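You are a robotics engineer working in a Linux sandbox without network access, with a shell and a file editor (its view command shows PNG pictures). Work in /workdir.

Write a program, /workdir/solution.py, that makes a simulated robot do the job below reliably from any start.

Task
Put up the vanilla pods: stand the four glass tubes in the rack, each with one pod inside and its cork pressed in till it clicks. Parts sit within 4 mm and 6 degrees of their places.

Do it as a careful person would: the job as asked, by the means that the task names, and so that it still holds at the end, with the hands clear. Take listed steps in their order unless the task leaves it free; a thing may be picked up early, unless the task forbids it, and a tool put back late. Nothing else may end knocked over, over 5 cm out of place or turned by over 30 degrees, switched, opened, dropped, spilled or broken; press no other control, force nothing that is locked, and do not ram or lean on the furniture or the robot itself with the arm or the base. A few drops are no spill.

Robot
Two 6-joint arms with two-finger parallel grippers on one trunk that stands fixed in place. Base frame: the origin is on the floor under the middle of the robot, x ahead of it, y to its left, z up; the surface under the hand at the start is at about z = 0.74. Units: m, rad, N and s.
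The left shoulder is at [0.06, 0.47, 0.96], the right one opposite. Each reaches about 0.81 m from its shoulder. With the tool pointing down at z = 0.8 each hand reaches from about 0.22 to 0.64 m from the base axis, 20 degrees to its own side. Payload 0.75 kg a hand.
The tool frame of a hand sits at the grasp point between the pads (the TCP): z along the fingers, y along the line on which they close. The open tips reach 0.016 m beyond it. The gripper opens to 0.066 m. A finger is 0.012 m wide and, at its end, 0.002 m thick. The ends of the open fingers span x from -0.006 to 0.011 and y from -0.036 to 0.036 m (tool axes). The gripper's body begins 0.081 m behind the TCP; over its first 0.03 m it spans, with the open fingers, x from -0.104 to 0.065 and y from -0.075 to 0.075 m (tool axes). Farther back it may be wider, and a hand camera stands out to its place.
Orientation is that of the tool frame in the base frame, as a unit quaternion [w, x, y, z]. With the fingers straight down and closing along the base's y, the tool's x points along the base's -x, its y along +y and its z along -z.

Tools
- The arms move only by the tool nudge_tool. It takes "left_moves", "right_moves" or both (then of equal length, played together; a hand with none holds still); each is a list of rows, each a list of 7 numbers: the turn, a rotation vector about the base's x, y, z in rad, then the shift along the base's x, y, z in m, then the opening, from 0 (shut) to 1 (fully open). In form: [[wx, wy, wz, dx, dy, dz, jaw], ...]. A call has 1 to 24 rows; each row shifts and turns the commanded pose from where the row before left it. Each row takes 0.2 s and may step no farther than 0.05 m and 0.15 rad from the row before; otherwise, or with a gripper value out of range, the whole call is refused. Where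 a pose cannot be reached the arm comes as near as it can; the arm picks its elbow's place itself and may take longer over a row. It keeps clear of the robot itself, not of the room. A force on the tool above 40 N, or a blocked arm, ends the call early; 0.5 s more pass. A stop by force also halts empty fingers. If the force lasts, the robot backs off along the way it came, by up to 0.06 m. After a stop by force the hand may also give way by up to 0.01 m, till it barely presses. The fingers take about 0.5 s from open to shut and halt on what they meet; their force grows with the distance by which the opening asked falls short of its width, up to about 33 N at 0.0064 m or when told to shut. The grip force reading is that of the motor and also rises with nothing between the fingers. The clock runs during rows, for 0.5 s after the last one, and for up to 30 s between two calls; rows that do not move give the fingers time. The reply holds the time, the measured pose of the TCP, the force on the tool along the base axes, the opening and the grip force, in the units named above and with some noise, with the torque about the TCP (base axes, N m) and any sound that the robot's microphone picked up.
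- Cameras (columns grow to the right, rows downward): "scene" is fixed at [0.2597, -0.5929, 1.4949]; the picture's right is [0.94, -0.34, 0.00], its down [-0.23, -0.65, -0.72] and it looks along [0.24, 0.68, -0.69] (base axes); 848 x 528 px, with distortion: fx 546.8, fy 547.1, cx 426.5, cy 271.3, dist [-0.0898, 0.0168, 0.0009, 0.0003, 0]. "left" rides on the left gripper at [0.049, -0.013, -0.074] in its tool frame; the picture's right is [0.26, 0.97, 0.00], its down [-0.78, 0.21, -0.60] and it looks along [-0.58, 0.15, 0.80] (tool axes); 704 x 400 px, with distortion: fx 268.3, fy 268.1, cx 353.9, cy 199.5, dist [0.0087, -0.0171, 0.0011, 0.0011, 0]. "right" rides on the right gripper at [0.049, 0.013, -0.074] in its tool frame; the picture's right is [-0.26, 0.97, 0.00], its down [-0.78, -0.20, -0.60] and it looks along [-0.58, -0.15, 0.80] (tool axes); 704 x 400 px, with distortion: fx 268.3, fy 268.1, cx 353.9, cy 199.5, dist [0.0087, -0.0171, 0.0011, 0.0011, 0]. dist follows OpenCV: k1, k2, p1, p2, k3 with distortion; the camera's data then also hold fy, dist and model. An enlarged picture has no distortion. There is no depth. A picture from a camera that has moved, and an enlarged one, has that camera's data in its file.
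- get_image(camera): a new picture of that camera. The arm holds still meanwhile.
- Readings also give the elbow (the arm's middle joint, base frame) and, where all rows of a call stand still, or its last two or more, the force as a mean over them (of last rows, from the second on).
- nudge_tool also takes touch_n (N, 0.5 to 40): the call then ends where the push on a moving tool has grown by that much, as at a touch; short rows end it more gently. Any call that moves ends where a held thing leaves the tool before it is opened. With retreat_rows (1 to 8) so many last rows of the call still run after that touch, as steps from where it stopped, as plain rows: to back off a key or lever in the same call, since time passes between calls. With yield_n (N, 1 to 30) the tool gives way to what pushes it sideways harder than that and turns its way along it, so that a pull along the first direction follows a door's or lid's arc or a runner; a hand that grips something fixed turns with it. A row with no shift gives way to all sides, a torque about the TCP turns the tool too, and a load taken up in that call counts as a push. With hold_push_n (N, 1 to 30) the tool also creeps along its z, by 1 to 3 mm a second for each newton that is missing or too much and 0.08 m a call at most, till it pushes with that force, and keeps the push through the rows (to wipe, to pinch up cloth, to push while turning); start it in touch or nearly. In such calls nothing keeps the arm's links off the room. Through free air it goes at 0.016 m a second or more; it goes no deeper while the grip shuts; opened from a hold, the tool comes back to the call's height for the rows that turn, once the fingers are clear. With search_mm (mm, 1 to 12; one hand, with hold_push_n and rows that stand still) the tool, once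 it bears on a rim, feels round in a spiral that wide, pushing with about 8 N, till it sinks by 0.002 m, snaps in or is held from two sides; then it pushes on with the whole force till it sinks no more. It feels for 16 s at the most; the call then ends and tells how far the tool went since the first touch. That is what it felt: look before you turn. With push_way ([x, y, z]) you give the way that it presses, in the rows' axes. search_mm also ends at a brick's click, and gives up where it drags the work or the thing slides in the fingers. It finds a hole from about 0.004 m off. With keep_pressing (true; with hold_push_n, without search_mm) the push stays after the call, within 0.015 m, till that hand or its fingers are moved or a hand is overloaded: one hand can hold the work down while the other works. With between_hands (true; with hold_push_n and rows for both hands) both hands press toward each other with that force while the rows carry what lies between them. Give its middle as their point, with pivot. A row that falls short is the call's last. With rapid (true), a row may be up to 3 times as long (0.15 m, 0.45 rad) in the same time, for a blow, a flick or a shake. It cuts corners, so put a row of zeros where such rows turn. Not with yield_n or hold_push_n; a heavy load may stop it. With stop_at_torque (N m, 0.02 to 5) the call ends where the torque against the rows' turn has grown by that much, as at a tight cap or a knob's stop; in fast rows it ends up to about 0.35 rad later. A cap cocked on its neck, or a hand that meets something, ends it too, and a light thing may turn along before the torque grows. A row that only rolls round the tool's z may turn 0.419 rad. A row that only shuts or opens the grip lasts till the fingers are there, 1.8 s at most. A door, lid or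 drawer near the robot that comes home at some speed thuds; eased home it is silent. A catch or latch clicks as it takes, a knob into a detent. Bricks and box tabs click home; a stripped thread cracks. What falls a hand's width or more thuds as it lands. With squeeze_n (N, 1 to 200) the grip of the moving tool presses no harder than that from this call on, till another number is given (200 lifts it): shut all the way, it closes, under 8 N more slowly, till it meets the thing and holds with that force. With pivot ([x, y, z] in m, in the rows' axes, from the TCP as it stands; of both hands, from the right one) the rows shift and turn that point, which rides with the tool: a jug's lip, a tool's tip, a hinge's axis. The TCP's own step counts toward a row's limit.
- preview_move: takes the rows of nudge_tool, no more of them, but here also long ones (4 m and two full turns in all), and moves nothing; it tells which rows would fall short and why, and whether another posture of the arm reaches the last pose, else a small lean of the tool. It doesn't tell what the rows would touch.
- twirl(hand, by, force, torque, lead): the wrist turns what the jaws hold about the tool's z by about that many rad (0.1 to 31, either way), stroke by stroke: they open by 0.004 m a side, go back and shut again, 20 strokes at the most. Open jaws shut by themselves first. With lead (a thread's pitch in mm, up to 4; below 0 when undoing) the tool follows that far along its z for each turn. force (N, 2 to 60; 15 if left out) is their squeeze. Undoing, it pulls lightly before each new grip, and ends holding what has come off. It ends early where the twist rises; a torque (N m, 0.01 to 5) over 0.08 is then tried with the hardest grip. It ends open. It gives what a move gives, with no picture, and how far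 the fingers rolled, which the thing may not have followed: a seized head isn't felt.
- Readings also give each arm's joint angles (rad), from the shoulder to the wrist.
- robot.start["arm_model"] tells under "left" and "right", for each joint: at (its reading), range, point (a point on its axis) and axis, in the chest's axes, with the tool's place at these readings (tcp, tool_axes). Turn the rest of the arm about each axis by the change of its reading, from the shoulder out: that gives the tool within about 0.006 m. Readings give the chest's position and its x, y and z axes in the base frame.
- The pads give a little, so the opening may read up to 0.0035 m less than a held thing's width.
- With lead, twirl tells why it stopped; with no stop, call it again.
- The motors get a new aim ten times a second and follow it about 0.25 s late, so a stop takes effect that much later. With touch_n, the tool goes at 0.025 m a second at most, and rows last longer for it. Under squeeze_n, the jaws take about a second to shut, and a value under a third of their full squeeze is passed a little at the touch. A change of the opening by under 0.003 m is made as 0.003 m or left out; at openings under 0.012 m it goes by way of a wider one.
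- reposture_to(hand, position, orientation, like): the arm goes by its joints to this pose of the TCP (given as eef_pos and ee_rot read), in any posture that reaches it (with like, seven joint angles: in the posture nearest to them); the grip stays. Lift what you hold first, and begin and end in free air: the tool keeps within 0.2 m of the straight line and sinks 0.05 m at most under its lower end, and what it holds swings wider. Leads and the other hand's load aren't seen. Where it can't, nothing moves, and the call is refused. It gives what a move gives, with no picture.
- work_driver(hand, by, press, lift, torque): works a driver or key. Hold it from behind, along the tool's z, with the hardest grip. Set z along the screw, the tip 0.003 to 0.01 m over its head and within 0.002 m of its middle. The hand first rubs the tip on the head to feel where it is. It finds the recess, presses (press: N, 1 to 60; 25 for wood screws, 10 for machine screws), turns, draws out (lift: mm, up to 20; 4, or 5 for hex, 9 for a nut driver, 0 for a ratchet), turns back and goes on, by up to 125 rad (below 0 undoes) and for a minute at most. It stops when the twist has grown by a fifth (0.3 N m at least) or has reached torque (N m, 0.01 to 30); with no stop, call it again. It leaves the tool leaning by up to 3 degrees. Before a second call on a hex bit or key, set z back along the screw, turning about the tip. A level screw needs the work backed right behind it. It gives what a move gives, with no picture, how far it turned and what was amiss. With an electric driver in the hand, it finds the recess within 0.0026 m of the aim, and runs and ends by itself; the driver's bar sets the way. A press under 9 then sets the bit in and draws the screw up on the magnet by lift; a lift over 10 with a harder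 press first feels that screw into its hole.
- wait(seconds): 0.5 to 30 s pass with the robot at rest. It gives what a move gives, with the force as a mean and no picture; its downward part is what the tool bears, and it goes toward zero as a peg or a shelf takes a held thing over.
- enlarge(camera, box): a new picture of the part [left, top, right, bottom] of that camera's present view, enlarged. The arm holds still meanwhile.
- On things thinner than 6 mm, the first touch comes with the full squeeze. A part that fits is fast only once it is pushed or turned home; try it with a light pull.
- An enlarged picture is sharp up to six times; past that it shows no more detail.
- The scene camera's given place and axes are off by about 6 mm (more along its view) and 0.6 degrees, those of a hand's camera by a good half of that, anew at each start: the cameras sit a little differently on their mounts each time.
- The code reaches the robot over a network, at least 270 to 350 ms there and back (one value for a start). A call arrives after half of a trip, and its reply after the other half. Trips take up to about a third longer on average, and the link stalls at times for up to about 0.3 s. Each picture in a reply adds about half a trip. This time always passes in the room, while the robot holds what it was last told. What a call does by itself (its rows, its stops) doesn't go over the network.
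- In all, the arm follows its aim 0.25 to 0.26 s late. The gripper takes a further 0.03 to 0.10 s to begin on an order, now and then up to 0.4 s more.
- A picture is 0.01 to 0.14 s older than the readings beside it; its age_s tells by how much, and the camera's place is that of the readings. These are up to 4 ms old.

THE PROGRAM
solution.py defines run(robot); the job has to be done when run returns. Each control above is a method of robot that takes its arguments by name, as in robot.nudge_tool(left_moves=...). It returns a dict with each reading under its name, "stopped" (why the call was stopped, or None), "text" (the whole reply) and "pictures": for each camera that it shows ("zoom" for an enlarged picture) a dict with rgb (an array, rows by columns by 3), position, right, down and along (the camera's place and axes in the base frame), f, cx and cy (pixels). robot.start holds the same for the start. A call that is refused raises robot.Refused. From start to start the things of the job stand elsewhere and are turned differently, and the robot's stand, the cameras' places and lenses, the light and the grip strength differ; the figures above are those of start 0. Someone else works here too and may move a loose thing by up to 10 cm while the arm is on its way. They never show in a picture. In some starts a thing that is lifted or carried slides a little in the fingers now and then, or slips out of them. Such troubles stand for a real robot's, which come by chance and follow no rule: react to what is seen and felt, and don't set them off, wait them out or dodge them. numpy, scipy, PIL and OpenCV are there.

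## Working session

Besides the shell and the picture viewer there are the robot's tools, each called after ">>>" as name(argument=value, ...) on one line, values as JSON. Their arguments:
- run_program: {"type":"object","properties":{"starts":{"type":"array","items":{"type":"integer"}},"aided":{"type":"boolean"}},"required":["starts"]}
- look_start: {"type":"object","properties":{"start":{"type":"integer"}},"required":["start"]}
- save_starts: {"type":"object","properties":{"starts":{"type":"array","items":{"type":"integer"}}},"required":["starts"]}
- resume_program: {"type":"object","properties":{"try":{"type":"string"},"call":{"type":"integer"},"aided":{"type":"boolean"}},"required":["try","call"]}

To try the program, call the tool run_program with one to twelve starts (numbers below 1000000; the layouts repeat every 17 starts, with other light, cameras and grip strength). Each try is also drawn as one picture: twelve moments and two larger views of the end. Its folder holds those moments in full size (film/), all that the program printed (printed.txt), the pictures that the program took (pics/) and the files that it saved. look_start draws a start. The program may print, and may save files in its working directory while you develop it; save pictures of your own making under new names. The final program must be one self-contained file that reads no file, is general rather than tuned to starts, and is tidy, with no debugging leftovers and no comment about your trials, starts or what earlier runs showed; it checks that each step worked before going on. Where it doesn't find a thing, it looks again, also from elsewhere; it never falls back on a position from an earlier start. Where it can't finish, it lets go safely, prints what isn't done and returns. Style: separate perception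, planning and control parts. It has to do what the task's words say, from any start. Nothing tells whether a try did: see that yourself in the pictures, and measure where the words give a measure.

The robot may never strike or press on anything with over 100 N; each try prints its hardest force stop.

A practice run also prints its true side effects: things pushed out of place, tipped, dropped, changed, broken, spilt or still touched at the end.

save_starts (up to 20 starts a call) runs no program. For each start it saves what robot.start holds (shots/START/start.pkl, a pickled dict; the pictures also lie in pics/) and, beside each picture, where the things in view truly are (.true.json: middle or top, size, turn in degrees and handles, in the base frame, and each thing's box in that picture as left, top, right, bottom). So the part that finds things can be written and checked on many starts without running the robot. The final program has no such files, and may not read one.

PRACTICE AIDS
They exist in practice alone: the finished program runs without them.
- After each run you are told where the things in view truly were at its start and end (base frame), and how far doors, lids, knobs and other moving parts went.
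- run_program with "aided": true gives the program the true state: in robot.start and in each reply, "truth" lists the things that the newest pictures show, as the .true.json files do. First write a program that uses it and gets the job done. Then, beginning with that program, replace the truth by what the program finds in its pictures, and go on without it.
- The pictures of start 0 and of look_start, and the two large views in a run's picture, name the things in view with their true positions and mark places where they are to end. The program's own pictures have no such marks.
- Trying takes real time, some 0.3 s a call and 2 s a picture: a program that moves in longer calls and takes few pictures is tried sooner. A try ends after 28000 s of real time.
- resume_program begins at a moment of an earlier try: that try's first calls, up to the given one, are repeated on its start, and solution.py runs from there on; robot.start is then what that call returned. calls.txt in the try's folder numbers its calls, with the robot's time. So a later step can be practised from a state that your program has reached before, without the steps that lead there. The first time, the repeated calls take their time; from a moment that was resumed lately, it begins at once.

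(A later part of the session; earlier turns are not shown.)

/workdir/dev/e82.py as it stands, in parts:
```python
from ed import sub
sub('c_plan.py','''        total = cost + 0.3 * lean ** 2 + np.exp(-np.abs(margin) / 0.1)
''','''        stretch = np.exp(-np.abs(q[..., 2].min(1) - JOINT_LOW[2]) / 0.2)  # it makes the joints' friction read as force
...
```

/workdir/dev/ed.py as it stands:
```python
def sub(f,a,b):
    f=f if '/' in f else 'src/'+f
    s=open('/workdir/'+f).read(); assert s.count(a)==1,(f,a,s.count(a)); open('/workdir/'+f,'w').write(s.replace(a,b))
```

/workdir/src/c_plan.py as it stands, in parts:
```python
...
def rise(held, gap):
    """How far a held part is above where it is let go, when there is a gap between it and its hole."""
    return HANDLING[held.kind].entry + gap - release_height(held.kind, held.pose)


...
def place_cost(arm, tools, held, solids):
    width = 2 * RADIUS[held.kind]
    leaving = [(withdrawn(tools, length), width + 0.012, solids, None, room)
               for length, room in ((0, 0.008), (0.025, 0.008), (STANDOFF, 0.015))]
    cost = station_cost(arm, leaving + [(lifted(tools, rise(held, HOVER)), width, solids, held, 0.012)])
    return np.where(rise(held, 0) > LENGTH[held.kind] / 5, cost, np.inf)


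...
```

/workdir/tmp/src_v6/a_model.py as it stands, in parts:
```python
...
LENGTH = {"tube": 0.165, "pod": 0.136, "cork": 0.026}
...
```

```bash
cd /workdir/dev; cat > e83.py <<'EOF'
from ed import sub
sub('c_plan.py','''    return np.where(rise(held, 0) > LENGTH[held.kind] / 5, cost, np.inf)
''','''    entered = rise(held, 0) / LENGTH[held.kind]
    return np.where(entered > 0.125, cost + (np.maximum(0.24 - entered, 0) / 0.05) ** 2, np.inf)
''')
EOF
python e83.py; cat ../src/b_parts.py
```

```text
CHANCE_FIT = 0.3  # how well a stroke fits a picture where there is no part
FAINT_FIT, FAIR_FIT, CLEAR_FIT, GOOD_FIT = 0.1, 0.2, 0.3, 0.42  # scores of whole parts


def flanks(heights, radii):
    """Strokes along both sides of a turned body, in the frame whose x axis faces the eye."""
    ends = np.column_stack([np.zeros(len(heights)), np.broadcast_to(radii, len(heights)), heights])
    side = ends[:-1, None] + np.linspace(0.15, 0.85, 3)[:, None] * np.diff(ends, axis=0)[:, None]
    return np.vstack([side, side[:, ::-1] * [1, -1, 1]])


def arcs(height, radius, count, span=np.pi):
    """Strokes round a circle; the middle of the span faces the eye."""
    angles = span * ((2 * np.arange(count)[:, None] + np.linspace(0.3, 1.7, 3)) / count - 1)
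    return np.stack([radius * np.cos(angles), radius * np.sin(angles), np.full_like(angles, height)], -1)


class Outline:
    """How a kind of part looks.

    `edges` are pairs of strokes, of three points each, and their weight. `faces` are
    points on its surface with their usual tone, the spread of that tone, and a weight.
    """

    SLOPES = np.radians(np.arange(-90, 91, 3))

    def __init__(self, kind, edges, faces):
        self.kind = kind
        self.strokes = np.vstack([strokes for strokes, _ in edges])
        self.points = np.vstack([self.strokes.reshape(-1, 3)] + [face[0].reshape(-1, 3) for face in faces])
        self.tones, self.spreads, face_weights = (np.array([face[k] for face in faces for _ in range(face[0].size // 3)])
                                                  for k in (1, 2, 3))
        edge_weights = np.concatenate([np.full(len(strokes), weight) for strokes, weight in edges])
        self.weights = np.array([self.weights_from(slope, edge_weights, face_weights) for slope in self.SLOPES])

    def weights_from(self, slope, edge_weights, face_weights):
        """Weights for an eye at a slope: nothing for what the part hides, less for strokes that coincide."""
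        if self.kind != "cork":
            return np.r_[edge_weights, face_weights]
        rays = self.points[:, None] + np.outer(np.arange(0.002, 0.03, 0.001), [np.cos(slope), 0, np.sin(slope)])
        body = [cylinder(np.eye(4), *size) for size in ((0.0134, 0.0004, 0.0115), (0.012, 0, 0.0128),
                                                        (0.0084, -0.0105, 0), (0.007, -0.0128, 0))]
        edge_free, face_free = np.split(gap(rays, body).min(1) > 0, [3 * len(self.strokes)])
        flat = self.strokes @ np.array([[0, 1, 0], [-np.sin(slope), 0, np.cos(slope)]]).T
        way = flat[:, 2] - flat[:, 0]
        lengths = edge_weights * edge_free.reshape(-1, 3).all(1) * np.linalg.norm(way, axis=1) / 0.006
        apart = (flat[:, None, 1] - flat[:, 1]) @ [1, 1j] / (unit(way) @ [1, 1j] + 1e-9)[:, None]
        same = np.exp(-(apart.real / 0.004) ** 2 - (apart.imag / 0.002) ** 2) * (unit(way) @ unit(way).T) ** 2
        return np.r_[lengths / np.maximum(same @ lengths / (lengths + 1e-9), 1), face_weights * face_free]

    def project(self, view, poses):
        """Pixels and depths of the points for each pose, and the weights of what the view shows."""
        eye = np.einsum("nji,nj->ni", poses[:, :3, :3], view.pose[:3, 3] - poses[:, :3, 3])
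        heading, slope = np.arctan2(eye[:, 1], eye[:, 0]), np.arcsin(unit(eye)[:, 2])
        points = carry(poses @ turn(2, heading), self.points)
        if self.kind == "pod":
            points += poses[:, None, :3, 1] * pod_bow(self.points[:, 2])[:, None]
        pixels, depth = view.project(points)
        edges, faces = np.split(view.shows(pixels, depth), [3 * len(self.strokes)], 1)
        shown = np.hstack([edges.reshape(len(poses), -1, 3).all(2), faces])
        return pixels, depth, shown * self.weights[np.rint(np.degrees(slope) / 3 + 30).astype(int)]

    def evidence(self, view, poses, reach):
        """For each pose, how well each stroke and face point fits the view, from 0 to 1, and their weights."""
        pixels, depth, weights = self.project(view, poses)
        blur = reach * view.focal / max(np.median(depth[0]), 0.05)
        strokes, faces = np.split(pixels, [3 * len(self.strokes)], 1)
        strokes = strokes.reshape(len(poses), -1, 3, 2)
        x, y = np.moveaxis(unit(strokes[:, :, 2] - strokes[:, :, 0]), -1, 0)
        found = edges_at(view, strokes, blur).mean(2)
        return np.hstack([1.6 * (found[..., 0] * (y * y - x * x) - found[..., 1] * 2 * x * y),
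                          likeness(tones_at(view, faces, blur), self.tones, self.spreads)]), weights


def likeness(tones, usual, spread):
    return np.exp(-0.5 * (((tones - usual) / spread) ** 2).sum(-1))


LABEL_TONE = (5.0, 0.06, 0.33), (0.55, 0.09, 0.18)
POD_TONE = (3.97, 0.46, 0.43), (0.35, 0.19, 0.23)
HEAD_TONE = (4.45, 0.59, 0.85), (0.55, 0.19, 0.27)
PLUG_TONE = (4.55, 0.45, 0.84), (0.6, 0.15, 0.22)
REDDISH = (4.4, 0.9, 0.9), (2.0, 0.4, 1.0)


@functools.cache
def outline(kind):
    if kind == "tube":
        half, label, glass = LENGTH[kind] / 2, 0.0123, 0.011
        return Outline(kind, [(flanks(np.linspace(-half, LABEL[0], 6), glass), 0.8),
                              (flanks([LABEL[1], half], glass), 0.8), (flanks(LABEL, label), 2.5),
                              (arcs(LABEL[0], label, 3, 1.3), 1.0), (arcs(LABEL[1], label, 3, 1.3), 1.0),
                              (arcs(-half, glass, 6), 0.4), (arcs(half, glass, 6), 0.4)],
                       [(np.vstack([arcs(z, label, 2, 1.0) for z in np.linspace(*LABEL, 7)[1::2]]), *LABEL_TONE, 0.3)])
    if kind == "pod":
        heights = np.linspace(-0.5, 0.5, 13) * LENGTH[kind]
        tips = np.array([[[0, y, z] for y in (-0.0007, 0, 0.0007)] for z in heights[[0, -1]]])
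        return Outline(kind, [(flanks(heights, np.interp(heights, *POD_PROFILE)), 1.0), (tips, 1.5)],
                       [(np.linspace(-0.065, 0.065, 18)[:, None] * UP, *POD_TONE, 0.5)])
    return Outline(kind, [(flanks([0.0005, 0.0115], 0.014), 1.0), (flanks([-0.0105, -0.0005], 0.009), 1.0),
                          (arcs(0.013, 0.0126, 10), 0.7), (arcs(0.0115, 0.014, 10), 1.0),
                          (arcs(0.0, 0.014, 10), 1.0), (arcs(-0.013, 0.0076, 6), 1.0),
                          (arcs(-0.0005, 0.009, 6), 0.7)],
                   [(np.vstack([arcs(0.013, 0.009, 3), arcs(0.013, 0.004, 1), arcs(0.0, 0.0118, 3),
                                arcs(0.006, 0.014, 2, 1.2)]), *HEAD_TONE, 0.4),
                    (np.vstack([arcs(-0.013, 0.0045, 2), arcs(-0.007, 0.009, 1, 1.2)]), *PLUG_TONE, 0.4)])


MID_TONE = np.float32([4.05, 0.0, 0.0])
MAP_STEP = np.float32(1 / 80)


def part_maps(view, blur):
    """The picture's tones and edges, blurred by about so many pixels and packed into bytes.

    An edge is the doubled angle of its normal, as a vector that is the longer the clearer the edge is.
    """
    level = max(0, round(2 * np.log2(blur / 0.8)))
    if level not in view.maps:
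        blur = 0.8 * 2 ** (level / 2)
        image = cv2.GaussianBlur(view.tones(), (0, 0), blur)
        dx, dy = (cv2.Sobel(image, -1, *order, scale=blur / 8) for order in ((1, 0), (0, 1)))
        xx, yy, xy = (cv2.transform(product, np.array([[0.65, 1.2, 0.5]])) for product in (dx * dx, dy * dy, dx * dy))
        scale = 0.65 * (xx + yy) + 1.3 * cv2.GaussianBlur(xx + yy, (0, 0), 2.5 * blur) + 0.03 ** 2
        maps = image - MID_TONE, np.dstack([(xx - yy) / scale, 2 * xy / scale])
        view.maps[level] = [np.clip(each / MAP_STEP + 128.5, 0, 255).astype(np.uint8) for each in maps]
    return view.maps[level]


def tones_at(view, pixels, blur=1.0):
    return (view.lookup(part_maps(view, blur)[0], pixels) - np.float32(128)) * MAP_STEP + MID_TONE


def edges_at(view, pixels, blur):
    return (view.lookup(part_maps(view, blur)[1], pixels) - np.float32(128)) * MAP_STEP


def scoring(views, kind, reach, prior=lambda poses: 0):
    """A function that tells the evidence for a part at each of some poses; edges count within the reach."""
    def score(poses):
        values = np.zeros(len(poses))
        for view, chunk in itertools.product(views, np.array_split(np.arange(len(poses)), len(poses) // 2000 + 1)):
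            fits, weights = outline(kind).evidence(view, poses[chunk], reach)
            values[chunk] += ((fits - CHANCE_FIT) * weights).sum(1)
        return values + prior(poses)
    return score


def rated(views, kind, pose):
    """The part with a score from 0 to 1, which is high where enough is shown and edges and colours fit all round."""
    model = outline(kind)
    fits, weights = (np.vstack(column) for column in zip(*[model.evidence(view, pose[None], 0.0007) for view in views]))
    edges, colours = ((np.sqrt(np.clip(fit, 0, 1)) * weight).sum() / (weight.sum() + 0.5)
                      for fit, weight in zip(*[np.split(each, [len(model.strokes)], 1) for each in (fits, weights)]))
    share = weights.sum(1).max() / model.weights.sum(1).mean()
    return Part(kind, pose, float(edges ** 2 * colours ** 0.7 * min(1.0, 0.4 + share)))


def improve(score, pose, spread):
    """The pose near the given one with the best score; the spread is along and about its own axes."""
    return pose @ twist(climb(lambda rows: score(pose @ twist(rows)), np.zeros(6), spread, 5, 100)[0])


def leading_poses(score, poses, kind, count):
    """The best poses that differ clearly from each other."""
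    values, ends = score(poses), carry(poses, spine(kind, 2))
    chosen = []
    for _ in range(count):
        chosen.append(values.argmax())
        values[np.linalg.norm(ends - ends[chosen[-1]], axis=-1).max(-1) < 0.009] = -np.inf
    return poses[chosen]


def fit_part(views, kind, starts, prior):
    """The pose that fits best, from any of the starts."""
    fits = []
    for pose in starts:
        for reach, spread in ((0.001, 0.002), (0.0006, 0.0007)):
            score = scoring(views, kind, reach, prior)
            if kind == "pod":
                pose = leading_poses(score, pose @ turn(2, SPINS[::4]), kind, 1)[0]
            pose = improve(score, pose, [spread] * 3 + [1.5 * spread / LENGTH[kind]] * 2 + [0.3 * (kind == "pod")])
        fits.append(pose)
    return leading_poses(score, np.array(fits), kind, 1)[0]


def doubt(misses, spread):
    """Cost of misses that are mostly within the spread, but now and then far beyond it."""
    return 1.5 * np.log1p((misses / spread) ** 2).reshape(len(misses), -1).sum(1)


def resting(kind, fixtures):
    """Prior of a loose part: it rests on the table or on a fixture, lying or on an end."""
    supports = [TABLE_TOP] + [solid for name, place in fixtures.items()
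                              for solid in fixture_solids(name, place, bare=True)]
    rings = carry(flat_pose(*fixtures["pod board"]), RINGS)
    ring_solids = fixture_solids("pod board", fixtures["pod board"])[-len(RINGS):]
    rims = np.vstack([radius * circle(12) + height * UP
                      for height, radius in ((0.013, 0.0126), (0.011, 0.014), (0.0, 0.014), (-0.013, 0.0076))])

    def cork(poses):
        off_ring = np.linalg.norm(poses[:, None, :2, 3] - rings[:, :2], axis=-1).min(1)
        in_its_wall = np.clip(np.minimum(off_ring - 0.003, 0.02 - off_ring) / 0.003, 0, 1)
        tilt = np.degrees(np.arccos(np.clip(poses[:, 2, 2], -1, 1)))
        steady = np.exp(-((tilt[:, None] - CORK_TILTS) / 6) ** 2) @ [3.5, 2, 2, 3.5] - 2
        on_flat, on_ring = (gap(carry(poses, rims), solids).min(1) - 0.0005 for solids in (supports, ring_solids))
        return np.maximum(steady - 5 * in_its_wall - doubt(on_flat, 0.002), -2 - doubt(np.minimum(on_flat, on_ring), 0.002))

    def rod(poses):
        gaps = gap(carry(poses, spine(kind, 20)), supports)
        afloat = gaps.reshape(-1, 2, 10).min(2) - (RADIUS[kind] if kind == "tube" else max(POD_PROFILE[1]))
        lying = doubt(afloat, 0.0015) + 0.5 * doubt(poses[:, 2, 2], 0.04)
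        standing = doubt(np.column_stack([gaps.min(1), 0.1 * poses[:, :2, 2]]), 0.0015)
        return -np.minimum(lying, standing if kind == "tube" else np.inf)

    return cork if kind == "cork" else rod


def colour_spots(views, kind, area):
    """Points of the area (corners) where a kind's colour stands out, each with the view that shows it best."""
    xs, ys = (np.arange(area[:, k].min(), area[:, k].max(), 0.002) for k in (0, 1))
    points = box_points(xs, ys, [TABLE + 0.026]).reshape(len(xs), len(ys), 3)
    tone, blur = {"tube": (LABEL_TONE, 2.5), "pod": (POD_TONE, 1.5), "cork": (REDDISH, 3.5)}[kind]
    blobs, central = [], []
    for view in views:
        pixels, depth = view.project(points)
        like = likeness(tones_at(view, pixels), *tone) * view.shows(pixels, depth)
        blobs.append(cv2.GaussianBlur(like, (0, 0), blur) - cv2.GaussianBlur(like, (0, 0), 3 * blur))
        central.append(np.maximum(0.6 - np.abs(pixels / view.size - 0.5).max(-1), 0))
    best, best_view = np.max(blobs, 0), np.argmax(np.multiply(blobs, central), 0)
    peaks = np.argwhere((best > 0.04) & (best == cv2.dilate(best, np.ones((11, 11)))))
    peaks = peaks[np.argsort(-best[tuple(peaks.T)])][:50]
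    return [(points[i, j], views[best_view[i, j]]) for i, j in peaks]


def board_poses(kind, fixtures):
    """Poses in which a tube lies on its rests or a cork stands on the pod board; colour tells little there."""
    if kind == "tube":
        x, y, heading = grid(np.arange(-0.015, 0.016, 0.005), np.arange(-0.1, 0.1, 0.003),
                             np.radians([-3, 0, 3, 177, 180, 183]))
        poses = flat_pose(*fixtures["tube board"]) @ flat_pose(x, y, heading) @ turn(1, np.pi / 2)
        return shift((TABLE + 0.027) * UP) @ poses
    x, y, tilt = grid(*[np.arange(-half, half, 0.004) for half in BOARD_HALF["pod board"]], [0, np.pi])
    return shift(RINGS[0, 2] * UP) @ flat_pose(*fixtures["pod board"]) @ flat_pose(x, y, 0) @ turn(1, tilt)


def empty_rings(view, place):
    """Points along the lines of sight into those rings of the pod board whose dark hole is seen."""
    middles = carry(flat_pose(*place), RINGS)
    pixels, depth = view.project(middles[:, None] + np.vstack([0.004 * circle(8), 0.0115 * circle(8)]))
    hole, rim = np.split(tones_at(view, pixels)[..., 0], 2, 1)
    empty = view.shows(pixels, depth).all(1) & (np.median(rim, 1) - np.median(hole, 1) > 0.4)
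    rays = unit(view.pose[:3, 3] - middles[empty])
    return (middles[empty] + np.arange(-0.03, 0.04, 0.004)[:, None, None] * rays).reshape(-1, 3)


def covers(part, points):
    """Whether a part is a cork with some of the points well inside it."""
    return part.kind == "cork" and (gap(points, part_solids(part.kind, part.pose)) < -0.003).any()


def cork_poses(middles):
    """Corks turned every way, at each of the points."""
    tilt, heading = np.radians([(tilt, heading) for tilt in (0, 30, 64, 90, 120, 150, 180)
                                for heading in range(0, 360, 15 if tilt % 180 else 360)]).T
    return (shift(middles)[:, None] @ turn(2, heading) @ turn(1, tilt)).reshape(-1, 4, 4)


def spot_poses(kind, spot, eye):
    """Poses that a part may have whose colour shows to the eye at the spot."""
    around = np.arange(-0.008, 0.009, 0.004)
    if kind == "cork":
        return cork_poses(spot + box_points(around, around, [-0.006]))
    near = np.array([-0.0035, 0.0, 0.0035])
    heights, asides = (np.mean(LABEL) + near, near) if kind == "tube" else (np.arange(-0.05, 0.051, 0.01), [0.0])
    heading, height, aside = grid(np.radians(np.arange(0, 360, 4)), heights, asides)
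    lying = shift(spot) @ turn(2, heading) @ turn(1, np.pi / 2) @ shift(np.column_stack([0 * aside, aside, -height]))
    if kind == "pod":
        return lying
    label = spot + (eye - spot) * (TABLE + LENGTH[kind] / 2 + np.mean(LABEL) - spot[2]) / (eye[2] - spot[2])
    return np.vstack([lying, shift(label + box_points(1.5 * around, 1.5 * around, [-np.mean(LABEL)]))])


def look_alikes(kind, pose, eye, prior):
    """The likelier ones of the poses that look much the same from the eye: nearer or farther, and pitched."""
    ray = unit(pose[:3, 3] - eye)
    depth, pitch = grid(np.arange(-0.06, 0.031, 0.002), [0.0] if kind == "cork" else np.radians(np.arange(-36, 37, 3)))
    poses = twist(np.outer(pitch, np.r_[0, 0, 0, unit(np.cross(ray, pose[:3, 2]))])) @ pose
    poses[:, :3, 3] = pose[:3, 3] + np.outer(depth, ray)
    return (poses[np.argsort(-prior(poses))[:120], None] @ shift(0.15 * spine(kind, 7))).reshape(-1, 4, 4)


def fit_loose(views, kind, pose, fixtures):
    """The loose part near a pose, whichever way round it lies."""
    views, prior = views_of(views, pose), resting(kind, fixtures)
    if kind == "cork":
        poses = cork_poses(pose[:3, 3] + box_points(*[(-0.004, 0.0, 0.004)] * 3))
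        others = leading_poses(scoring(views, kind, 0.0013, prior), poses, kind, 5)
    else:
        others = [pose @ turn(0, np.pi)]
    part = rated(views, kind, fit_part(views, kind, [pose, *others], prior))
    on_rack = carry(part.pose, spine(kind, 2))[:, 2].min() > RACK_TOP - 0.005
    if on_rack or prior(part.pose[None])[0] < (-3.5 if kind == "cork" else -9):
        part.score *= 0.6
    return part


def rough_parts(views, kind, fixtures, area):
    """Parts that may be in the area, the likeliest first, each with the view that it was guessed from."""
    rough = []
    for spot, view in colour_spots(views, kind, area):
        poses = spot_poses(kind, spot, view.pose[:3, 3])
        values = scoring([view], kind, 0.0016)(poses)
        rough.append((Part(kind, poses[values.argmax()], values.max()), view))
    poses = board_poses(kind, fixtures)
    poses = poses[within(poses[:, :3, 3], area)]
    if kind != "pod" and len(poses):
        for pose in leading_poses(scoring(views, kind, 0.0016), poses, kind, min(14, len(poses) // 150 + 1)):
            values = [scoring([view], kind, 0.0016)(pose[None])[0] for view in views]
            rough.append((Part(kind, pose, max(values)), views[np.argmax(values)]))
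    return sorted(rough, key=lambda entry: -entry[0].score)


def find_loose(views, kind, fixtures, area, guesses=(), tries=10):
    """Loose parts of a kind in the area, the clearest first; `guesses` are poses where they may be."""
    prior, eye = resting(kind, fixtures), views[0].pose[:3, 3]
    vacant = np.vstack([empty_rings(view, fixtures["pod board"]) for view in views])
    fits = [fit_loose(views, kind, pose, fixtures) for pose in guesses]
    for rough, view in rough_parts(views, kind, fixtures, area):
        settled = any(part.score > GOOD_FIT and overlap(rough, part, view.pose[:3, 3]) for part in fits)
        if len(fits) < tries and not settled and not covers(rough, vacant):
            spread = [0.0015, 0.0015, 0.005 if kind == "pod" else 0.002] + [0.004 / LENGTH[kind]] * 2 + [0.5]
            pose = improve(scoring([view], kind, 0.001), rough.pose, spread)
            poses = look_alikes(kind, pose, view.pose[:3, 3], prior)
            values = scoring(views_of(views, rough.pose), kind, 0.001, prior)(poses)
            fits.append(fit_loose(views, kind, poses[values.argmax()], fixtures))
    found = []
    for part in sorted(fits, key=lambda part: -part.score):
        least = 0.5 if covers(part, vacant) else FAIR_FIT
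        if part.score > least and not any(overlap(part, other, eye) for other in found):
            found.append(part)
    return [part for part in found if within(part.pose[:3, 3], WORK_AREA)]


def weigh_doubts(parts, world, eye):
    """The parts, the likeliest first; those that were of no use before lose some of their score."""
    for part, doubted in itertools.product(parts, world.doubted):
        if part.kind == doubted.kind and overlap(part, doubted, eye):
            part.score *= 0.6
    return sorted(parts, key=lambda part: -part.score)


def views_of(views, pose):
    """The views that hold the place of a pose."""
    margins = [np.abs(view.project(pose[None, :3, 3])[0][0] / view.size - 0.5).max() for view in views]
    return [view for view, margin in zip(views, margins) if margin <= max(0.5, min(margins))]


def parallax(views, area):
    """Sine of the widest angle, seen from above, at which two of the views look at an area."""
    ways = [unit(area.mean(0)[:2] - view.pose[:2, 3]) for view in views]
    return max((abs(np.linalg.det(pair)) for pair in itertools.combinations(ways, 2)), default=0.0)


def overlap(a, b, eye):
    """Whether two parts of a kind are in truth one: they share their room, or one covers the other to the eye."""
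    ours, theirs = (carry(part.pose, spine(part.kind, 21)) for part in (a, b))
    apart = np.linalg.norm(ours[:, None] - theirs, axis=-1).min(1)
    aside = np.linalg.norm(np.cross(ours[:, None] - eye, unit(theirs - eye)), axis=-1).min(1)
    return (apart < 0.005 + RADIUS[a.kind]).mean() > 0.25 or (aside < 0.008).mean() > 0.6


def refit_loose(views, part, fixtures):
    """A loose part as seen anew near where it was, or None."""
    parts = find_loose(views, part.kind, fixtures, surround(part, 0.03), [part.pose], 6)
    return next((each for each in parts if each.score > CLEAR_FIT and distance(each.pose, part.pose) < 0.03), None)


def refit_held(views, held, tool):
    """A held part as it truly sits in the fingers, where it may have slid and turned; or None."""
    kind, centre = held.kind, FINGERTIP - 0.008 * UP
    gripped, play = carry(inverse(held.pose), centre[None])[0, 2] * UP, 0.002 / LENGTH[kind]

    def prior(poses):
        in_hand = inverse(tool) @ poses
        slid = carry(in_hand, gripped[None])[:, 0] - carry(held.pose, gripped[None])
        turned = np.linalg.norm(in_hand[:, :3, 2] - held.pose[:3, 2], axis=1)
        return -doubt(np.column_stack([slid / 0.004, in_hand[:, 1, 2] / play, turned / (1.5 * play)]), 1)

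    angles = np.arange(-180, 180, 12) if kind == "cork" else np.arange(-70, 71, 2.5)
    angle, along, across, aside = grid(np.radians(angles), np.linspace(-0.15, 0.15, 11) * max(LENGTH[kind], 0.06),
                                       np.arange(-0.015, 0.016, 0.003), [-0.003, 0, 0.003])
    poses = tool @ shift(centre) @ turn(1, angle) @ shift(-centre) @ held.pose
    poses[:, :3, 3] += (along[:, None] * poses[:, :3, 2] + aside[:, None] * tool[:3, 1]
                        + across[:, None] * np.cross(tool[:3, 1], poses[:, :3, 2]))
    starts = [tool @ held.pose, *leading_poses(scoring(views, kind, 0.0013, prior), poses, kind, 3)]
    part = rated(views, kind, fit_part(views, kind, starts, prior))
    return Part(kind, inverse(tool) @ part.pose, part.score) if part.score > FAIR_FIT else None


def fit_seated(views, kind, seat):
    """A tube or cork that stands upright at its seat or a little beside it."""
    def prior(poses):
        return -0.5 * (((poses[:, :3, 3] - seat[:3, 3]) / [0.003, 0.003, 0.002]) ** 2).sum(1)

    place, views = np.zeros(3), views_of(views, seat @ shift(np.mean(LABEL) * (kind == "tube") * UP))
    for reach, spread in ((0.0016, 0.003), (0.001, 0.0012), (0.0006, 0.0006)):
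        score = scoring(views, kind, reach, prior)
        place = climb(lambda rows: score(shift(rows) @ seat), place, [spread] * 3, 3, 80)[0]
    return rated(views, kind, shift(place) @ seat)


def register(view, world, kind, hole):
    """Correct a view's pose by what a part of the kind is put into. Returns whether that worked."""
    if kind == "tube":
        return register_on_rack(view, world.fixtures["rack"])
    view.hide_behind(rack_block(world))
    return register_on_tube(view, world.seat("tube", hole))


def register_on_tube(view, seat):
    """Shift a view's pose so that it shows a standing tube right at its seat. Returns whether that worked."""
    tube = fit_seated([view], "tube", seat)
    view.pose = seat @ inverse(tube.pose) @ view.pose
    return tube.score > 0.12


def pod_shadow(view, seat):
    """How much darker than beside it the darkest line down a standing tube is; None if too little is shown."""
    way = view.pose[:3, 3] - seat[:3, 3]
    across = unit(np.cross(UP, way))
    low, high = grid(*[np.arange(-0.008, 0.0081, 0.001)] * 2)
    share = np.linspace(0, 1, 16)
    aside = (np.outer(low, 1 - share) + np.outer(high, share))[..., None] + [-0.005, -0.0012, 0.0012, 0.005]
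    heights = RACK_TOP + 0.008 + 0.066 * share - seat[2, 3]
    pixels, depth = view.project(seat[:3, 3] + aside[..., None] * across + heights[:, None, None] * UP)
    shown = view.shows(pixels, depth).all((0, 2))
    if shown.sum() < 10 or abs(unit(way)[2]) > 0.8:
        return None
    light = tones_at(view, pixels[:, shown], 0.0006 * view.focal / depth.mean())[..., 0]
    darker = np.minimum(light[..., 0], light[..., 3]) - np.maximum(light[..., 1], light[..., 2])
    return float(np.median(darker, 1).max())


def find_contents(views, world, hole):
    """What a hole holds. Less evidence is asked for what is known to be there."""
    known = world.filled[hole]
    tube, cork = (fit_seated(views, kind, world.seat(kind, hole)) for kind in ("tube", "cork"))
    if tube.score < (0.05 if "tube" in known else 0.15):
        return set()
    shadows = [shadow for shadow in (pod_shadow(view, tube.pose) for view in views) if shadow is not None]
    has_pod = max(shadows) > (0.12 if "pod" in known else 0.2) if shadows else "pod" in known
    has_cork = cork.score > (0.12 if "cork" in known else 0.3)
    return {"tube"} | ({"pod"} if has_pod else set()) | ({"cork"} | known & {"click"} if has_cork else set())


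def hide_behind_rack(views, world):
    for view in views:
        view.hide_behind(rack_block(world))
    return views


def mask_views(views, world):
    """Note in the views what the rack, its tubes and the leaflet hide, and the dark sides of the boards."""
    tubes = [block(world.seat("tube", hole), (-0.013, -0.013, -0.08), (0.013, 0.013, 0.098))
             for hole, kinds in enumerate(world.filled) if kinds]
    for view, solid in itertools.product(views, [rack_block(world), *LEAFLET, *tubes]):
        view.hide_behind(solid)
    for view, (name, place) in itertools.product(views, world.fixtures.items()):
        a, b = np.add(BOARD_HALF.get(name, RACK_FOOT_HALF), 0.001)
        view.hide_behind(block(flat_pose(*place), (-a, -b, TABLE - 0.003), (a, b, BOARD_TOP + 0.004)), -0.05, True)
    return views


def update_world(world, views, held_kinds):
    """Find what is in each hole, and as many loose parts as are neither there nor held."""
    hide_behind_rack(views, world)
    world.filled = [find_contents(views, world, hole) for hole in range(len(HOLES))]
    mask_views(views, world)
    known, world.loose = world.loose, []
    for kind in KINDS:
        count = sum(kind not in kinds for kinds in world.filled) - held_kinds.count(kind)
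        guesses = [part.pose for part in known if part.kind == kind]
        if count > 0:
            parts = find_loose(views, kind, world.fixtures, WORK_AREA, guesses)
            world.loose += weigh_doubts(parts, world, views[0].pose[:3, 3])[:count]
```

```bash
cd /workdir; cat src/b_see.py; awk 'length>120{print FILENAME":"FNR": "length}' src/*.py; python -m pyflakes --version; python -m pycodestyle --version
```

```text
# =============================================================================
# Perception: views, calibration, finding and fitting things
# =============================================================================

TABLE_TONE = np.array([4.9, -0.4, 0.05])


class Camera:
    """A fixed camera, with the same interface for calibration as an arm."""

    ERROR_SPREAD = [0.006, 0.006, 0.01] + [0.01] * 3

    def __init__(self):
        self.errors = np.zeros(6)
        self.cast = np.zeros(3)

    def corrected(self, reported, q):
        return reported @ twist(self.errors)


def reported_pose(picture):
    pose = shift(picture["position"])
    axes = np.array([picture["right"], picture["down"], picture["along"]], float).T
    pose[:3, :3] = Rotation.from_matrix(axes).as_matrix()
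    return pose


class View:
    """A picture without distortion, its carrier (an arm or the fixed camera) and what hides things."""

    def __init__(self, picture, carrier, q=None, blockers=()):
        self.rgb = np.ascontiguousarray(picture["rgb"])
        self.focal, self.middle = picture["f"], np.array([picture["cx"], picture["cy"]])
        self.reported, self.carrier, self.q = reported_pose(picture), carrier, q
        self.size = np.array(self.rgb.shape[1::-1])
        self.blockers = blockers
        self.maps = {}
        self.refresh()

    def refresh(self):
        """Take over the carrier's calibration and draw how far off the robot is in each pixel."""
        self.pose = self.carrier.corrected(self.reported, self.q)
        self.hidden_beyond = np.full(self.rgb.shape[:2], 9.0, np.float32)
        drawn = [self.project(piece) for arm, q, opening in self.blockers for piece in arm.pieces(q, opening)]
        for pixels, depth in sorted(drawn, key=lambda entry: -entry[1].mean()):
            ahead = depth > 0.012
            if ahead.sum() > 2:
                hull = cv2.convexHull(np.clip(pixels[ahead], -9999, 9999).astype(np.int32))
                cv2.fillConvexPoly(self.hidden_beyond, hull, float(depth[ahead].mean()))
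                cv2.polylines(self.hidden_beyond, [hull], True, float(depth[ahead].mean()), 7)

    def hide_behind(self, solid, depth=0.006, sides_only=False):
        """Note that nothing is seen that lies deeper than `depth` behind the faces of a block."""
        pose, half, _ = solid
        camera = (pose @ self.pose).astype(np.float32)
        columns, rows = (((np.arange(self.size[k]) - self.middle[k]) / self.focal).astype(np.float32) for k in (0, 1))
        enters, leaves = [], []
        for (right, down, along, origin), size in zip(camera[:3], half.astype(np.float32)):
            rays = right * columns + (down * rows + along)[:, None] + np.float32(1e-9)
            a, b = (-size - origin) / rays, (size - origin) / rays
            enters.append(np.minimum(a, b))
            leaves.append(np.maximum(a, b))
        first, last = np.max(enters, 0), np.min(leaves, 0)
        hit = (0 < first) & (first < last) & ((first > enters[2]) | (not sides_only))
        self.hidden_beyond[hit] = np.minimum(self.hidden_beyond, first + depth)[hit]

    def tones(self):
        """Log brightness, red against green and yellow against blue, without the camera's colour cast."""
        mixing = np.array([[0.33, 0.33, 0.33], [2, -2, 0], [0.8, 0.8, -1.6]])
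        return cv2.transform(np.log(self.rgb.astype(np.float32) + 12), np.column_stack([mixing, -self.carrier.cast]))

    def project(self, points, pose=None):
        """Pixels and depths of world points."""
        pose = self.pose if pose is None else pose
        local = (points - pose[:3, 3]) @ pose[:3, :3]
        depth = local[..., 2]
        return local[..., :2] * (self.focal / np.maximum(depth, 0.005))[..., None] + self.middle, depth

    def lookup(self, image, pixels):
        flat = pixels.reshape(-1, 2).astype(np.float32)
        flat = np.resize(flat, (len(flat) // 1024 + 1, 1024, 2))
        values = cv2.remap(image, flat, None, cv2.INTER_LINEAR, borderMode=cv2.BORDER_REPLICATE)
        return values.reshape((-1,) + image.shape[2:])[:pixels.size // 2].reshape(pixels.shape[:-1] + image.shape[2:])

    def shows(self, pixels, depth):
        inside = ((pixels > 2) & (pixels < self.size - 3)).all(-1) & (depth > 0.02)
        return inside & (depth < self.lookup(self.hidden_beyond, pixels))


def rectangle_edges(half, z, count):
    """Points along a rectangle and the outward direction at each."""
    along = np.linspace(-0.9, 0.9, count)
    points, outward = [], []
    for axis, sign in itertools.product((0, 1), (-1, 1)):
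        side = np.zeros((count, 3))
        side[:, axis], side[:, 1 - axis], side[:, 2] = sign * half[axis], along * half[1 - axis], z
        points.append(side)
        outward.append(np.tile(sign * np.eye(3)[axis], (count, 1)))
    return np.vstack(points), np.vstack(outward)


def circle(count):
    angles = np.arange(count) * 2 * np.pi / count
    return np.stack([np.cos(angles), np.sin(angles), 0 * angles], -1)


def fixture_edges(name):
    """Points on a fixture's upper edges, their outward directions, and which lie round holes."""
    if name != "rack":
        points, outward = rectangle_edges(BOARD_HALF[name], BOARD_TOP, 14)
        return points, outward, np.zeros(len(points), bool)
    points, outward = rectangle_edges(RACK_BLOCK_HALF, RACK_TOP, 8)
    rims = [HOLE_RADIUS * circle(12) + [x, 0, RACK_TOP] for x in HOLES]
    return (np.vstack([points] + rims), np.vstack([outward] + [circle(12)] * len(HOLES)),
            np.arange(len(points) + 12 * len(HOLES)) >= len(points))


def warmth(view):
    """Red against green: wood stands out from the table whatever the light."""
    rgb = cv2.GaussianBlur(view.rgb.astype(np.float32), (0, 0), 0.7)
    return (rgb[..., 0] - rgb[..., 1]) / (rgb[..., 0] + rgb[..., 1] + 20)


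def fixture_map(view):
    """Two channels that are high on wood and in holes, scaled so that a clear edge is a step of one."""
    if "fixture" not in view.maps:
        grey = cv2.GaussianBlur(view.rgb.astype(np.float32).mean(2), (0, 0), 0.7)
        view.maps["fixture"] = np.dstack([warmth(view) / 0.11, -np.log(grey + 25) / 0.8])
    return view.maps["fixture"]


def edge_contrast(view, inner, outer, rim, pose=None):
    """Step between points inside and outside of fixture edges, and whether the view shows them."""
    (near, depth), (far, _) = view.project(inner, pose), view.project(outer, pose)
    steps = view.lookup(fixture_map(view), near) - view.lookup(fixture_map(view), far)
    shown = view.shows(far, depth)
    return np.clip(np.where(rim, steps[..., 1], steps[..., 0]), -0.5, 1) * shown, shown


def fixture_score(views, name, places, spread):
    """How well a fixture fits the views at each place (x, y, yaw), from 0 to 1."""
    points, outward, rim = (column[::2] for column in fixture_edges(name))
    ledge = RACK_FOOT_HALF[1] - RACK_BLOCK_HALF[1] if name == "rack" else 0.0
    foot = points * [1, 1, 0] + TABLE * UP + (spread + ledge) * outward
    scores = []
    for chunk in np.array_split(places, len(places) // 4000 + 1):
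        poses = flat_pose(*chunk.T)
        inner, outer, below = (carry(poses, each) for each in (points - spread * outward, points + spread * outward, foot))
        total, count = 0, 0
        for view in views:
            facing = (((view.pose[:3, 3] - inner) * (outer - inner)).sum(-1) > 0) & ~rim
            steps, shown = edge_contrast(view, inner, np.where(facing[..., None], below, outer), rim)
            total, count = total + steps, count + shown
        scores.append(total / np.maximum(count, 1) @ ((1 + rim) / (1 + rim).sum()))
    return np.concatenate(scores)


def climb(score, start, spread, rounds=6, count=120):
    """Maximise a function of parameter rows by sampling round the best ones so far."""
    random = np.random.default_rng(1)
    best, cover = np.array(start, float), np.diag(np.square(spread))
    for _ in range(rounds):
        trials = np.vstack([best, random.multivariate_normal(best, cover, count)])
        values = score(trials)
        elite = trials[np.argsort(-values)[:count // 10]]
        cover = 0.8 * (elite - best).T @ (elite - best) / len(elite) + 0.1 * cover
        best = elite[0]
    return best, values.max()


FIXTURE_RANGE = {  # x, y, yaw
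    "tube board": ((0.44, 0.70), (0.18, 0.58), (-0.45, 0.45)),
    "pod board": ((0.44, 0.70), (-0.38, 0.02), (-0.45, 0.45)),
    "rack": ((0.27, 0.73), (-0.22, 0.36), (-np.pi / 2, np.pi / 2))}


def find_fixture(views, name, spans):
    """Place (x, y, yaw) of a board or of the rack within the spans, or None."""
    steps = np.array([0.012, 0.012, 0.12])
    places = np.column_stack(grid(*[np.arange(*span, step) for span, step in zip(spans, steps)]))
    seeds = places[np.argsort(-fixture_score(views, name, places, 0.009))[:4]]
    place, score = max((climb(lambda rows: fixture_score(views, name, rows, 0.004), seed, steps / 2)
                        for seed in seeds), key=lambda found: found[1])
    return place if score > 0.4 else None


def find_fixtures(views):
    """Places of the boards and the rack, each from the first view that shows it well."""
    fixtures = {}
    for (name, spans), view in itertools.product(FIXTURE_RANGE.items(), views):
        if name not in fixtures and (place := find_fixture([view], name, spans)) is not None:
            fixtures[name] = place
    return fixtures


def follow_fixture(views, name, place):
    """Place of a fixture that may have been moved; the known one holds unless another fits clearly better."""
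    reach = np.array([0.13, 0.13, FIXTURE_RANGE[name][2][1]])
    found = find_fixture(views, name, np.column_stack([place - reach, place + reach]))
    if found is None:
        return place
    found[2] = place[2] + (found[2] - place[2] + np.pi / 2) % np.pi - np.pi / 2
    known, new = fixture_score(views, name, np.array([place, found]), 0.004)
    return found if new > known + 0.08 else place


def refit_rack(views, place):
    """Exact place of the rack, which is within millimetres of the given one; or None."""
    fixtures = {"rack": place.copy()}
    for reach, softness in ((0.02, 2.0), (0.012, 1.0), (0.008, 0.7)):
        adjust(views, [match_edges(view, fixtures, reach) for view in views], fixtures, [], softness)
    return fixtures["rack"] if fixture_score(views, "rack", fixtures["rack"][None], 0.004)[0] > 0.3 else None


def rack_outline(place, top=RACK_TOP):
    return carry(flat_pose(*place), box_points([-0.13, 0.13], [-0.06, 0.06], [TABLE, top]))


def placed_edges(fixtures):
    """Edge points, outward directions and rim flags of all fixtures, in the world."""
    columns = []
    for name, place in fixtures.items():
        points, outward, rim = fixture_edges(name)
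        pose = flat_pose(*place)
        columns.append((carry(pose, points), outward @ pose[:3, :3].T, rim))
    return [np.concatenate(column) for column in zip(*columns)]


def aim_roughly(view, fixtures):
    """Match the fixtures' edges by turning the camera only. Returns edge indices, pixels and normals."""
    points, outward, rim = placed_edges(fixtures)
    spread = np.minimum(0.022 * np.linalg.norm(points - view.pose[:3, 3], axis=1), 0.009)[:, None] * outward
    probes = [carry(inverse(view.pose), points + sign * spread) for sign in (-1, 1)]

    def score(turns):
        spins = twist(np.column_stack([0 * turns, turns]))
        inner, outer = (carry(inverse(spins), each) for each in probes)
        return edge_contrast(view, inner, outer, rim, np.eye(4))[0].sum(-1)

    span = np.radians(np.arange(-9, 9.1, 1.2))
    turns = np.column_stack(grid(span, span, span[1::3]))
    best, _ = climb(score, turns[score(turns).argmax()], np.radians([0.7, 0.7, 1.5]), 3)
    return match_edges(view, fixtures, 0.02, view.pose @ twist(np.r_[0, 0, 0, best]))


def match_edges(view, fixtures, reach, pose=None):
    """Find the fixtures' edges within the angle `reach` of where they should be."""
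    pose = view.pose if pose is None else pose
    points, outward, rim = placed_edges(fixtures)
    pixels, depth = view.project(points, pose)
    along = unit(view.project(points + 1e-4 * np.cross(outward, UP), pose)[0] - pixels)
    normals = along[:, ::-1] * [1, -1]
    normals *= np.sign(((view.project(points + 1e-4 * outward, pose)[0] - pixels) * normals).sum(1))[:, None]
    width = max(1.0, view.focal * 0.0008 / np.linalg.norm(points.mean(0) - pose[:3, 3]))
    span = max(2.0, reach * view.focal * min(1.0, 0.35 / np.linalg.norm(points.mean(0) - pose[:3, 3])))
    offsets = np.arange(-int(4 * span / width) - 4, int(4 * span / width) + 5) * width / 4
    probes = pixels[:, None] + normals[:, None] * offsets[:, None]
    values = view.lookup(fixture_map(view), probes)
    colours = view.lookup(view.rgb.astype(np.float32), probes)
    profile = np.where(rim[:, None], -colours.mean(-1), colours[..., 0] - colours[..., 1])
    fall = cv2.blur(profile[:, :-8] - profile[:, 8:], (3, 1))
    peak = fall.argmax(1)
    rows = np.arange(len(points))
    step = (values[rows, peak] - values[rows, peak + 8])[rows, rim.astype(int)]
    found = probes[rows, peak + 4]
    faces_away = ((pose[:3, 3] - points) * outward).sum(1) < 0
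    good = (view.shows(found, depth) & (rim | faces_away) & (step > 0.35)
            & (peak > 0) & (peak < fall.shape[1] - 1))
    return np.flatnonzero(good), found[good], normals[good]


def adjust(views, matches, fixtures, carriers, softness):
    """Bundle adjustment of the fixtures' places and the carriers' errors; returns the median miss in pixels."""
    blocks = [carrier.errors for carrier in carriers] + list(fixtures.values())
    priors = np.concatenate([carrier.ERROR_SPREAD for carrier in carriers] + [[0.02, 0.02, 0.1]] * len(fixtures))
    slots = [(values, k) for values in blocks for k in range(len(values))]
    errors = sum(len(carrier.errors) for carrier in carriers)

    def misses(view, match, points):
        indices, pixels, normals = match
        seen = view.project(points[indices], view.carrier.corrected(view.reported, view.q))[0]
        return ((seen - pixels) * normals).sum(1) / max(1.0, view.focal / 1000)

    for _ in range(2):
        points = placed_edges(fixtures)[0]
        now = [misses(view, match, points) for view, match in zip(views, matches)]
        slopes = np.zeros((sum(map(len, now)), len(slots)))
        for column, (values, k) in enumerate(slots):
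            values[k] += 1e-5
            moved = points if column < errors else placed_edges(fixtures)[0]
            slopes[:, column] = 1e5 * np.concatenate([
                misses(view, match, moved) - before if column >= errors or values is view.carrier.errors
                else 0 * before for view, match, before in zip(views, matches, now)])
            values[k] -= 1e-5
        miss = np.concatenate(now)
        weighted = slopes.T / (1 + (miss / softness) ** 2) / max(1.0, softness ** 2)
        pull = np.array([values[k] for values, k in slots]) * (np.arange(len(slots)) < errors) / priors ** 2
        change = np.linalg.solve(weighted @ slopes + np.diag(priors ** -2.0), -weighted @ miss - pull)
        for (values, k), amount in zip(slots, change):
            values[k] += amount
    return float(np.median(np.abs(miss))) if len(miss) else np.inf


def register_on_rack(view, place):
    """Correct a view's pose so that it shows the rack right at its place. Returns whether that worked."""
    fixtures, start, error = {"rack": place}, view.pose, np.zeros(6)
    points, stiffness = placed_edges(fixtures)[0], np.repeat([0.003, 0.004], 3) ** -2.0
    for reach, softness in ((0.03, 3.0), (0.015, 1.5), (0.008, 1.0), (0.006, 0.7)):
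        indices, pixels, normals = match_edges(view, fixtures, reach)
        miss, *moved = (((view.project(points[indices], start @ twist(error + step))[0] - pixels) * normals).sum(1)
                        / max(1.0, view.focal / 1000) for step in 1e-5 * np.eye(7, 6, -1))
        slopes = 1e5 * (np.array(moved) - miss)
        weighted = slopes / (1 + (miss / softness) ** 2) / max(1.0, softness ** 2)
        error -= np.linalg.solve(weighted @ slopes.T + np.diag(stiffness), weighted @ miss + stiffness * error)
        view.pose = start @ twist(error)
    agreeing = normals[np.abs(miss) < 1]
    return np.linalg.eigvalsh(agreeing.T @ agreeing)[0] > 2.5


def balance_colours(views, fixtures):
    """Set each camera's colour cast so that the bare table has its usual tone."""
    points = WORK_AREA[gap(WORK_AREA, world_solids(World(fixtures))[1:]) > 0.04]
    samples = {}
    for view in views:
        pixels, depth = view.project(points)
        samples.setdefault(view.carrier, []).extend(view.lookup(view.tones(), pixels)[view.shows(pixels, depth)])
    for carrier, tones in samples.items():
        carrier.cast += (np.median(tones, 0) - TABLE_TONE) * [0, 1, 1]


def calibrate(views, fixtures):
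    """Estimate the errors of the arms and cameras. Returns whether all of them fit their views well."""
    carriers = list(dict.fromkeys(view.carrier for view in views))
    matches = [aim_roughly(view, fixtures) if view.q is not None else match_edges(view, fixtures, 0.03)
               for view in views]
    for softness in (20, 8, 3):
        adjust(views, matches, fixtures, carriers, softness)
    for reach, softness in ((0.03, 2.5), (0.02, 1.5), (0.012, 1.0), (0.008, 0.7)):
        for view in views:
            view.refresh()
        if reach == 0.02:
            for name, place in fixtures.items():
                place[:] = climb(lambda rows: fixture_score(views, name, rows, 0.005), place, [0.01, 0.01, 0.02], 4)[0]
        matches = [match_edges(view, fixtures, reach) for view in views]
        miss = adjust(views, matches, fixtures, carriers, softness)
    for view in views:
        view.refresh()
    good = [view.carrier for view, match in zip(views, matches) if len(match[0]) > 15]
    return miss < 0.5 and all(good.count(carrier) >= 6 for carrier in carriers if isinstance(carrier, Arm))
src/b_parts.py:33: 121
src/b_parts.py:209: 124
src/b_see.py:150: 123
src/c_plan.py:316: 121
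src/c_plan.py:518: 122
src/d_control.py:124: 123
src/e_job.py:91: 123
src/e_job.py:226: 121
src/e_job.py:300: 135
src/e_job.py:302: 134
python3.13: No module named pyflakes
python3.13: No module named pycodestyle
```

```bash
cd /workdir; ls runs | tr '\n' ' '; cat dev/trouble.py; cat dev/t64.py; for r in 43 47 52; do echo == $r; grep -E "SETBACK|world rack|^[0-9]+     pod|drop" runs/021_start$r/spy.txt | tail -12 | cut -c1-170; done
```

```text
002_start1 003_start12 004_start12 005_start12 005_start3 005_start6 005_start9 006_start13 006_start6 007_start1 007_start15 007_start6 009_start1 010_start0 010_start1004 010_start11 010_start12 010_start14 010_start2 010_start4 010_start7 010_start8 010_start9 011_start12 011_start7 012_start0 012_start9 013_start9 014_start9 015_start9 016_start0 016_start11 016_start12 016_start3 017_start0 017_start12 017_start9 018_start11 018_start14 018_start5 019_start19 019_start20 019_start24 019_start27 019_start29 019_start31 019_start33 019_start34 020_start35 020_start38 020_start40 020_start42 020_start43 020_start47 020_start49 020_start51 021_start35 021_start40 021_start42 021_start43 021_start47 021_start51 021_start52 022_start54 022_start56 022_start57 022_start60 022_start65 022_start66 022_start68 023_start35 023_start38 023_start42 023_start57 023_start65 

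# ---- dev: drop parts on purpose
CAP=14; COUNT=collections.Counter(); DROPS={}
_fetch=Job.fetch
def fetch(self,kind,hole):
    if not DROPS:
        rnd=np.random.default_rng(int(1e4*abs(self.rig.robot.start['left_eef_pos'][0]))+int(self.rig.robot.start['pictures']['scene']['f']*100))
        for kind_,counts,shares in (('pod',(2,5),[.45,.6,.7,.85]),('tube',(int(rnd.integers(1,5)),),[0,.3,.6,.85]),('cork',(int(rnd.integers(1,3)),int(rnd.integers(4,6))),[0,0,.3,.6,.85])):
            for n in counts: DROPS[kind_,n]=float(rnd.choice(shares))
        print(DROPS)
    _fetch(self,kind,hole); COUNT[kind]+=1
    share=DROPS.get((kind,COUNT[kind]))
    if share is None: return
    hand=next(h for h in self.hands if h.held); place=self.plan_place(hand,hole)
    if share>0 and place is not None:
        self.make_room(hand,place)
        path=plan_path(hand.arm,hand.q,hand.arm.solve(lifted(place,rise(hand.held,HOVER))),hand.opening,world_solids(self.world)+self.rig.solids_of(self.rig.other(hand)),hand.held)
        if path is not None:
            c=[hand.q]+path; line=np.vstack([joint_line(a,b) for a,b in zip(c,c[1:])]); hand.follow(line[1:int(share*len(line))+2])
    say('DROP',kind,share,mm(hand.pose[:3,3])); hand.grip(.04); hand.grip(0); self.check_hold(hand)
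Job.fetch=fetch
from t42 import *
def case(kind,seed):
    rnd=np.random.default_rng(seed)
    w=tworld(int(rnd.integers(17))); w.fixtures['rack']=RACK_GOAL+rnd.uniform(-.6,.6,3)*RACK_SLACK; w.loose=[p for p in w.loose if p.kind=='cork' and kind!='cork']
    w.filled=[set(KINDS[:KINDS.index(kind)]) for _ in HOLES]
    while 1:
        c=np.r_[rnd.normal([.47,-.03],[.09,.12]),TABLE+{'pod':.0033,'tube':.012,'cork':.0135}[kind]]; tl=rnd.choice([0,64,64,90,180]) if kind=='cork' else 90
        if floor_under(Part(kind,shift(c)),w)>TABLE: c[2]+=.008
        P=shift(c)@turn(2,rnd.uniform(0,6.3))@turn(1,np.radians(tl))
        if .26<c[0]<.66 and gap(carry(P,spine(kind,19) if kind!='cork' else np.zeros((1,3))),world_solids(w)[1:]).min()>{'cork':.0129,'pod':.003,'tube':.0119}[kind]: break
    p=Part(kind,P,.6); w.loose.append(p); return w,p,int(rnd.integers(4))
if __name__=='__main__':
    kind=sys.argv[1]; im=np.full((600,600,3),255,np.uint8); bad=[]; t0=time.time(); n=0; rel=0
    px=lambda p:(int(300-p[1]*1000),int(800-p[0]*1000))
    for seed in range(int(sys.argv[2]),int(sys.argv[3])):
        w,p,h=case(kind,seed); P=p.pose.copy(); r=do(w,kind,h); n+=1
        e=carry(flat_pose(*RACK_GOAL)@inverse(flat_pose(*w.fixtures['rack']))@P,spine(kind,2)); ok='FAIL' not in r and 'LOOP' not in r; rel+='>' in r
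        cv2.line(im,px(e[0]),px(e[1]),((0,160,0) if '>' not in r else (255,100,0)) if ok else (0,0,255),2)
        if not ok: bad.append(seed); cv2.putText(im,str(seed),px(e[0]),0,.4,(0,0,0))
    cv2.polylines(im,[np.array([px(p) for p in carry(flat_pose(*RACK_GOAL),box_points([-.115,.115],[-.045,.045],[0])[[0,1,3,2]])])],True,(0,0,0))
    cv2.imwrite('/workdir/tmp/a.png',im); print(len(bad),'of',n,'relayed',rel,bad,'%.0fs'%(time.time()-t0))
== 43
894     pod 0.30 err[-7.2 24.1 13.5] tilt 91/90
961   world rack [ 0.387  0.049 -0.138] [-0.2 0.5] t|tp|tpc|tpc
961     pod 0.30 err[-0.6 -1.4 0.8] tilt 90/90
1014 SETBACK in put_in the cork cannot be put in as it is held
1034   world rack [ 0.387  0.049 -0.14 ] [-0.3 0.4] t|tp|tpc|tpc
1034     pod 0.28 err[197.4 -417.6 8.3] tilt 83/90
1060   world rack [ 0.387  0.049 -0.14 ] [-0.2 0.4] t|tp|tpc|tpc
1060     pod 0.28 err[200.2 -416.1 9.4] tilt 82/90
1113   world rack [ 0.387  0.049 -0.14 ] [-0.3 0.4] t|tpc|tpc|tpc
1113     pod 0.26 err[-81.7 9.5 -77.0] tilt 95/4
1173   world rack [ 0.387  0.049 -0.139] [-0.2 0.4] t|tpc!|tpc!|tpc!
1173     pod 0.27 err[26.2 35.5 -48.1] tilt 90/4
== 47
694     pod 0.26 err[-0.2 0.5 -0.3] tilt 90/90
736 SETBACK in fetch the pod is not where it was seen
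752   world rack [ 0.399  0.037 -0.114] [-0.3 0.1] t|tp|tp|tp
752     pod 0.25 err[-0.2 0.4 -0.2] tilt 90/90
780   world rack [ 0.399  0.037 -0.114] [-0.3 0.1] t|tp|tp|tp
780     pod 0.25 err[-0.2 0.4 0.0] tilt 90/90
869   world rack [ 0.399  0.037 -0.114] [-0.3 0.2] t|tp|tpc|tpc
869     pod 0.27 err[204.2 -463.2 -0.1] tilt 90/90
919   world rack [ 0.399  0.037 -0.114] [-0.4 0.1] t|tpc|tpc|tpc
919     pod 0.25 err[-0.1 0.4 -0.1] tilt 90/90
976   world rack [ 0.399  0.037 -0.115] [-0.3 0.2] t|tpc!|tpc!|tpc!
976     pod 0.25 err[-0.2 0.4 -0.2] tilt 90/90
== 52
845   world rack [ 0.387  0.045 -0.203] [-0.5 0.1] t|tp|tp|tp
845     pod 0.21 err[-1.2 0.1 0.7] tilt 89/90
874   world rack [ 0.387  0.045 -0.204] [-0.5 0.1] t|tp|tp|tp
874     pod 0.23 err[-1.2 0.1 0.5] tilt 90/90
965   world rack [ 0.387  0.045 -0.204] [-0.5 0.1] t|tp|tpc|tpc
965     pod 0.23 err[-1.2 0.1 0.6] tilt 90/90
999   world rack [ 0.387  0.045 -0.204] [-0.5 0.0] t|tp|tpc|tpc
999     pod 0.21 err[-1.2 0.2 0.4] tilt 89/90
1045   world rack [ 0.387  0.045 -0.204] [-0.5 0.1] t|tpc|tpc|tpc
1045     pod 0.23 err[-1.1 0.0 0.6] tilt 90/90
1105   world rack [ 0.387  0.045 -0.203] [-0.5 0.1] t|tpc!|tpc!|tpc!
1105     pod 0.35 err[-91.4 -477.4 3.4] tilt 88/90
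```

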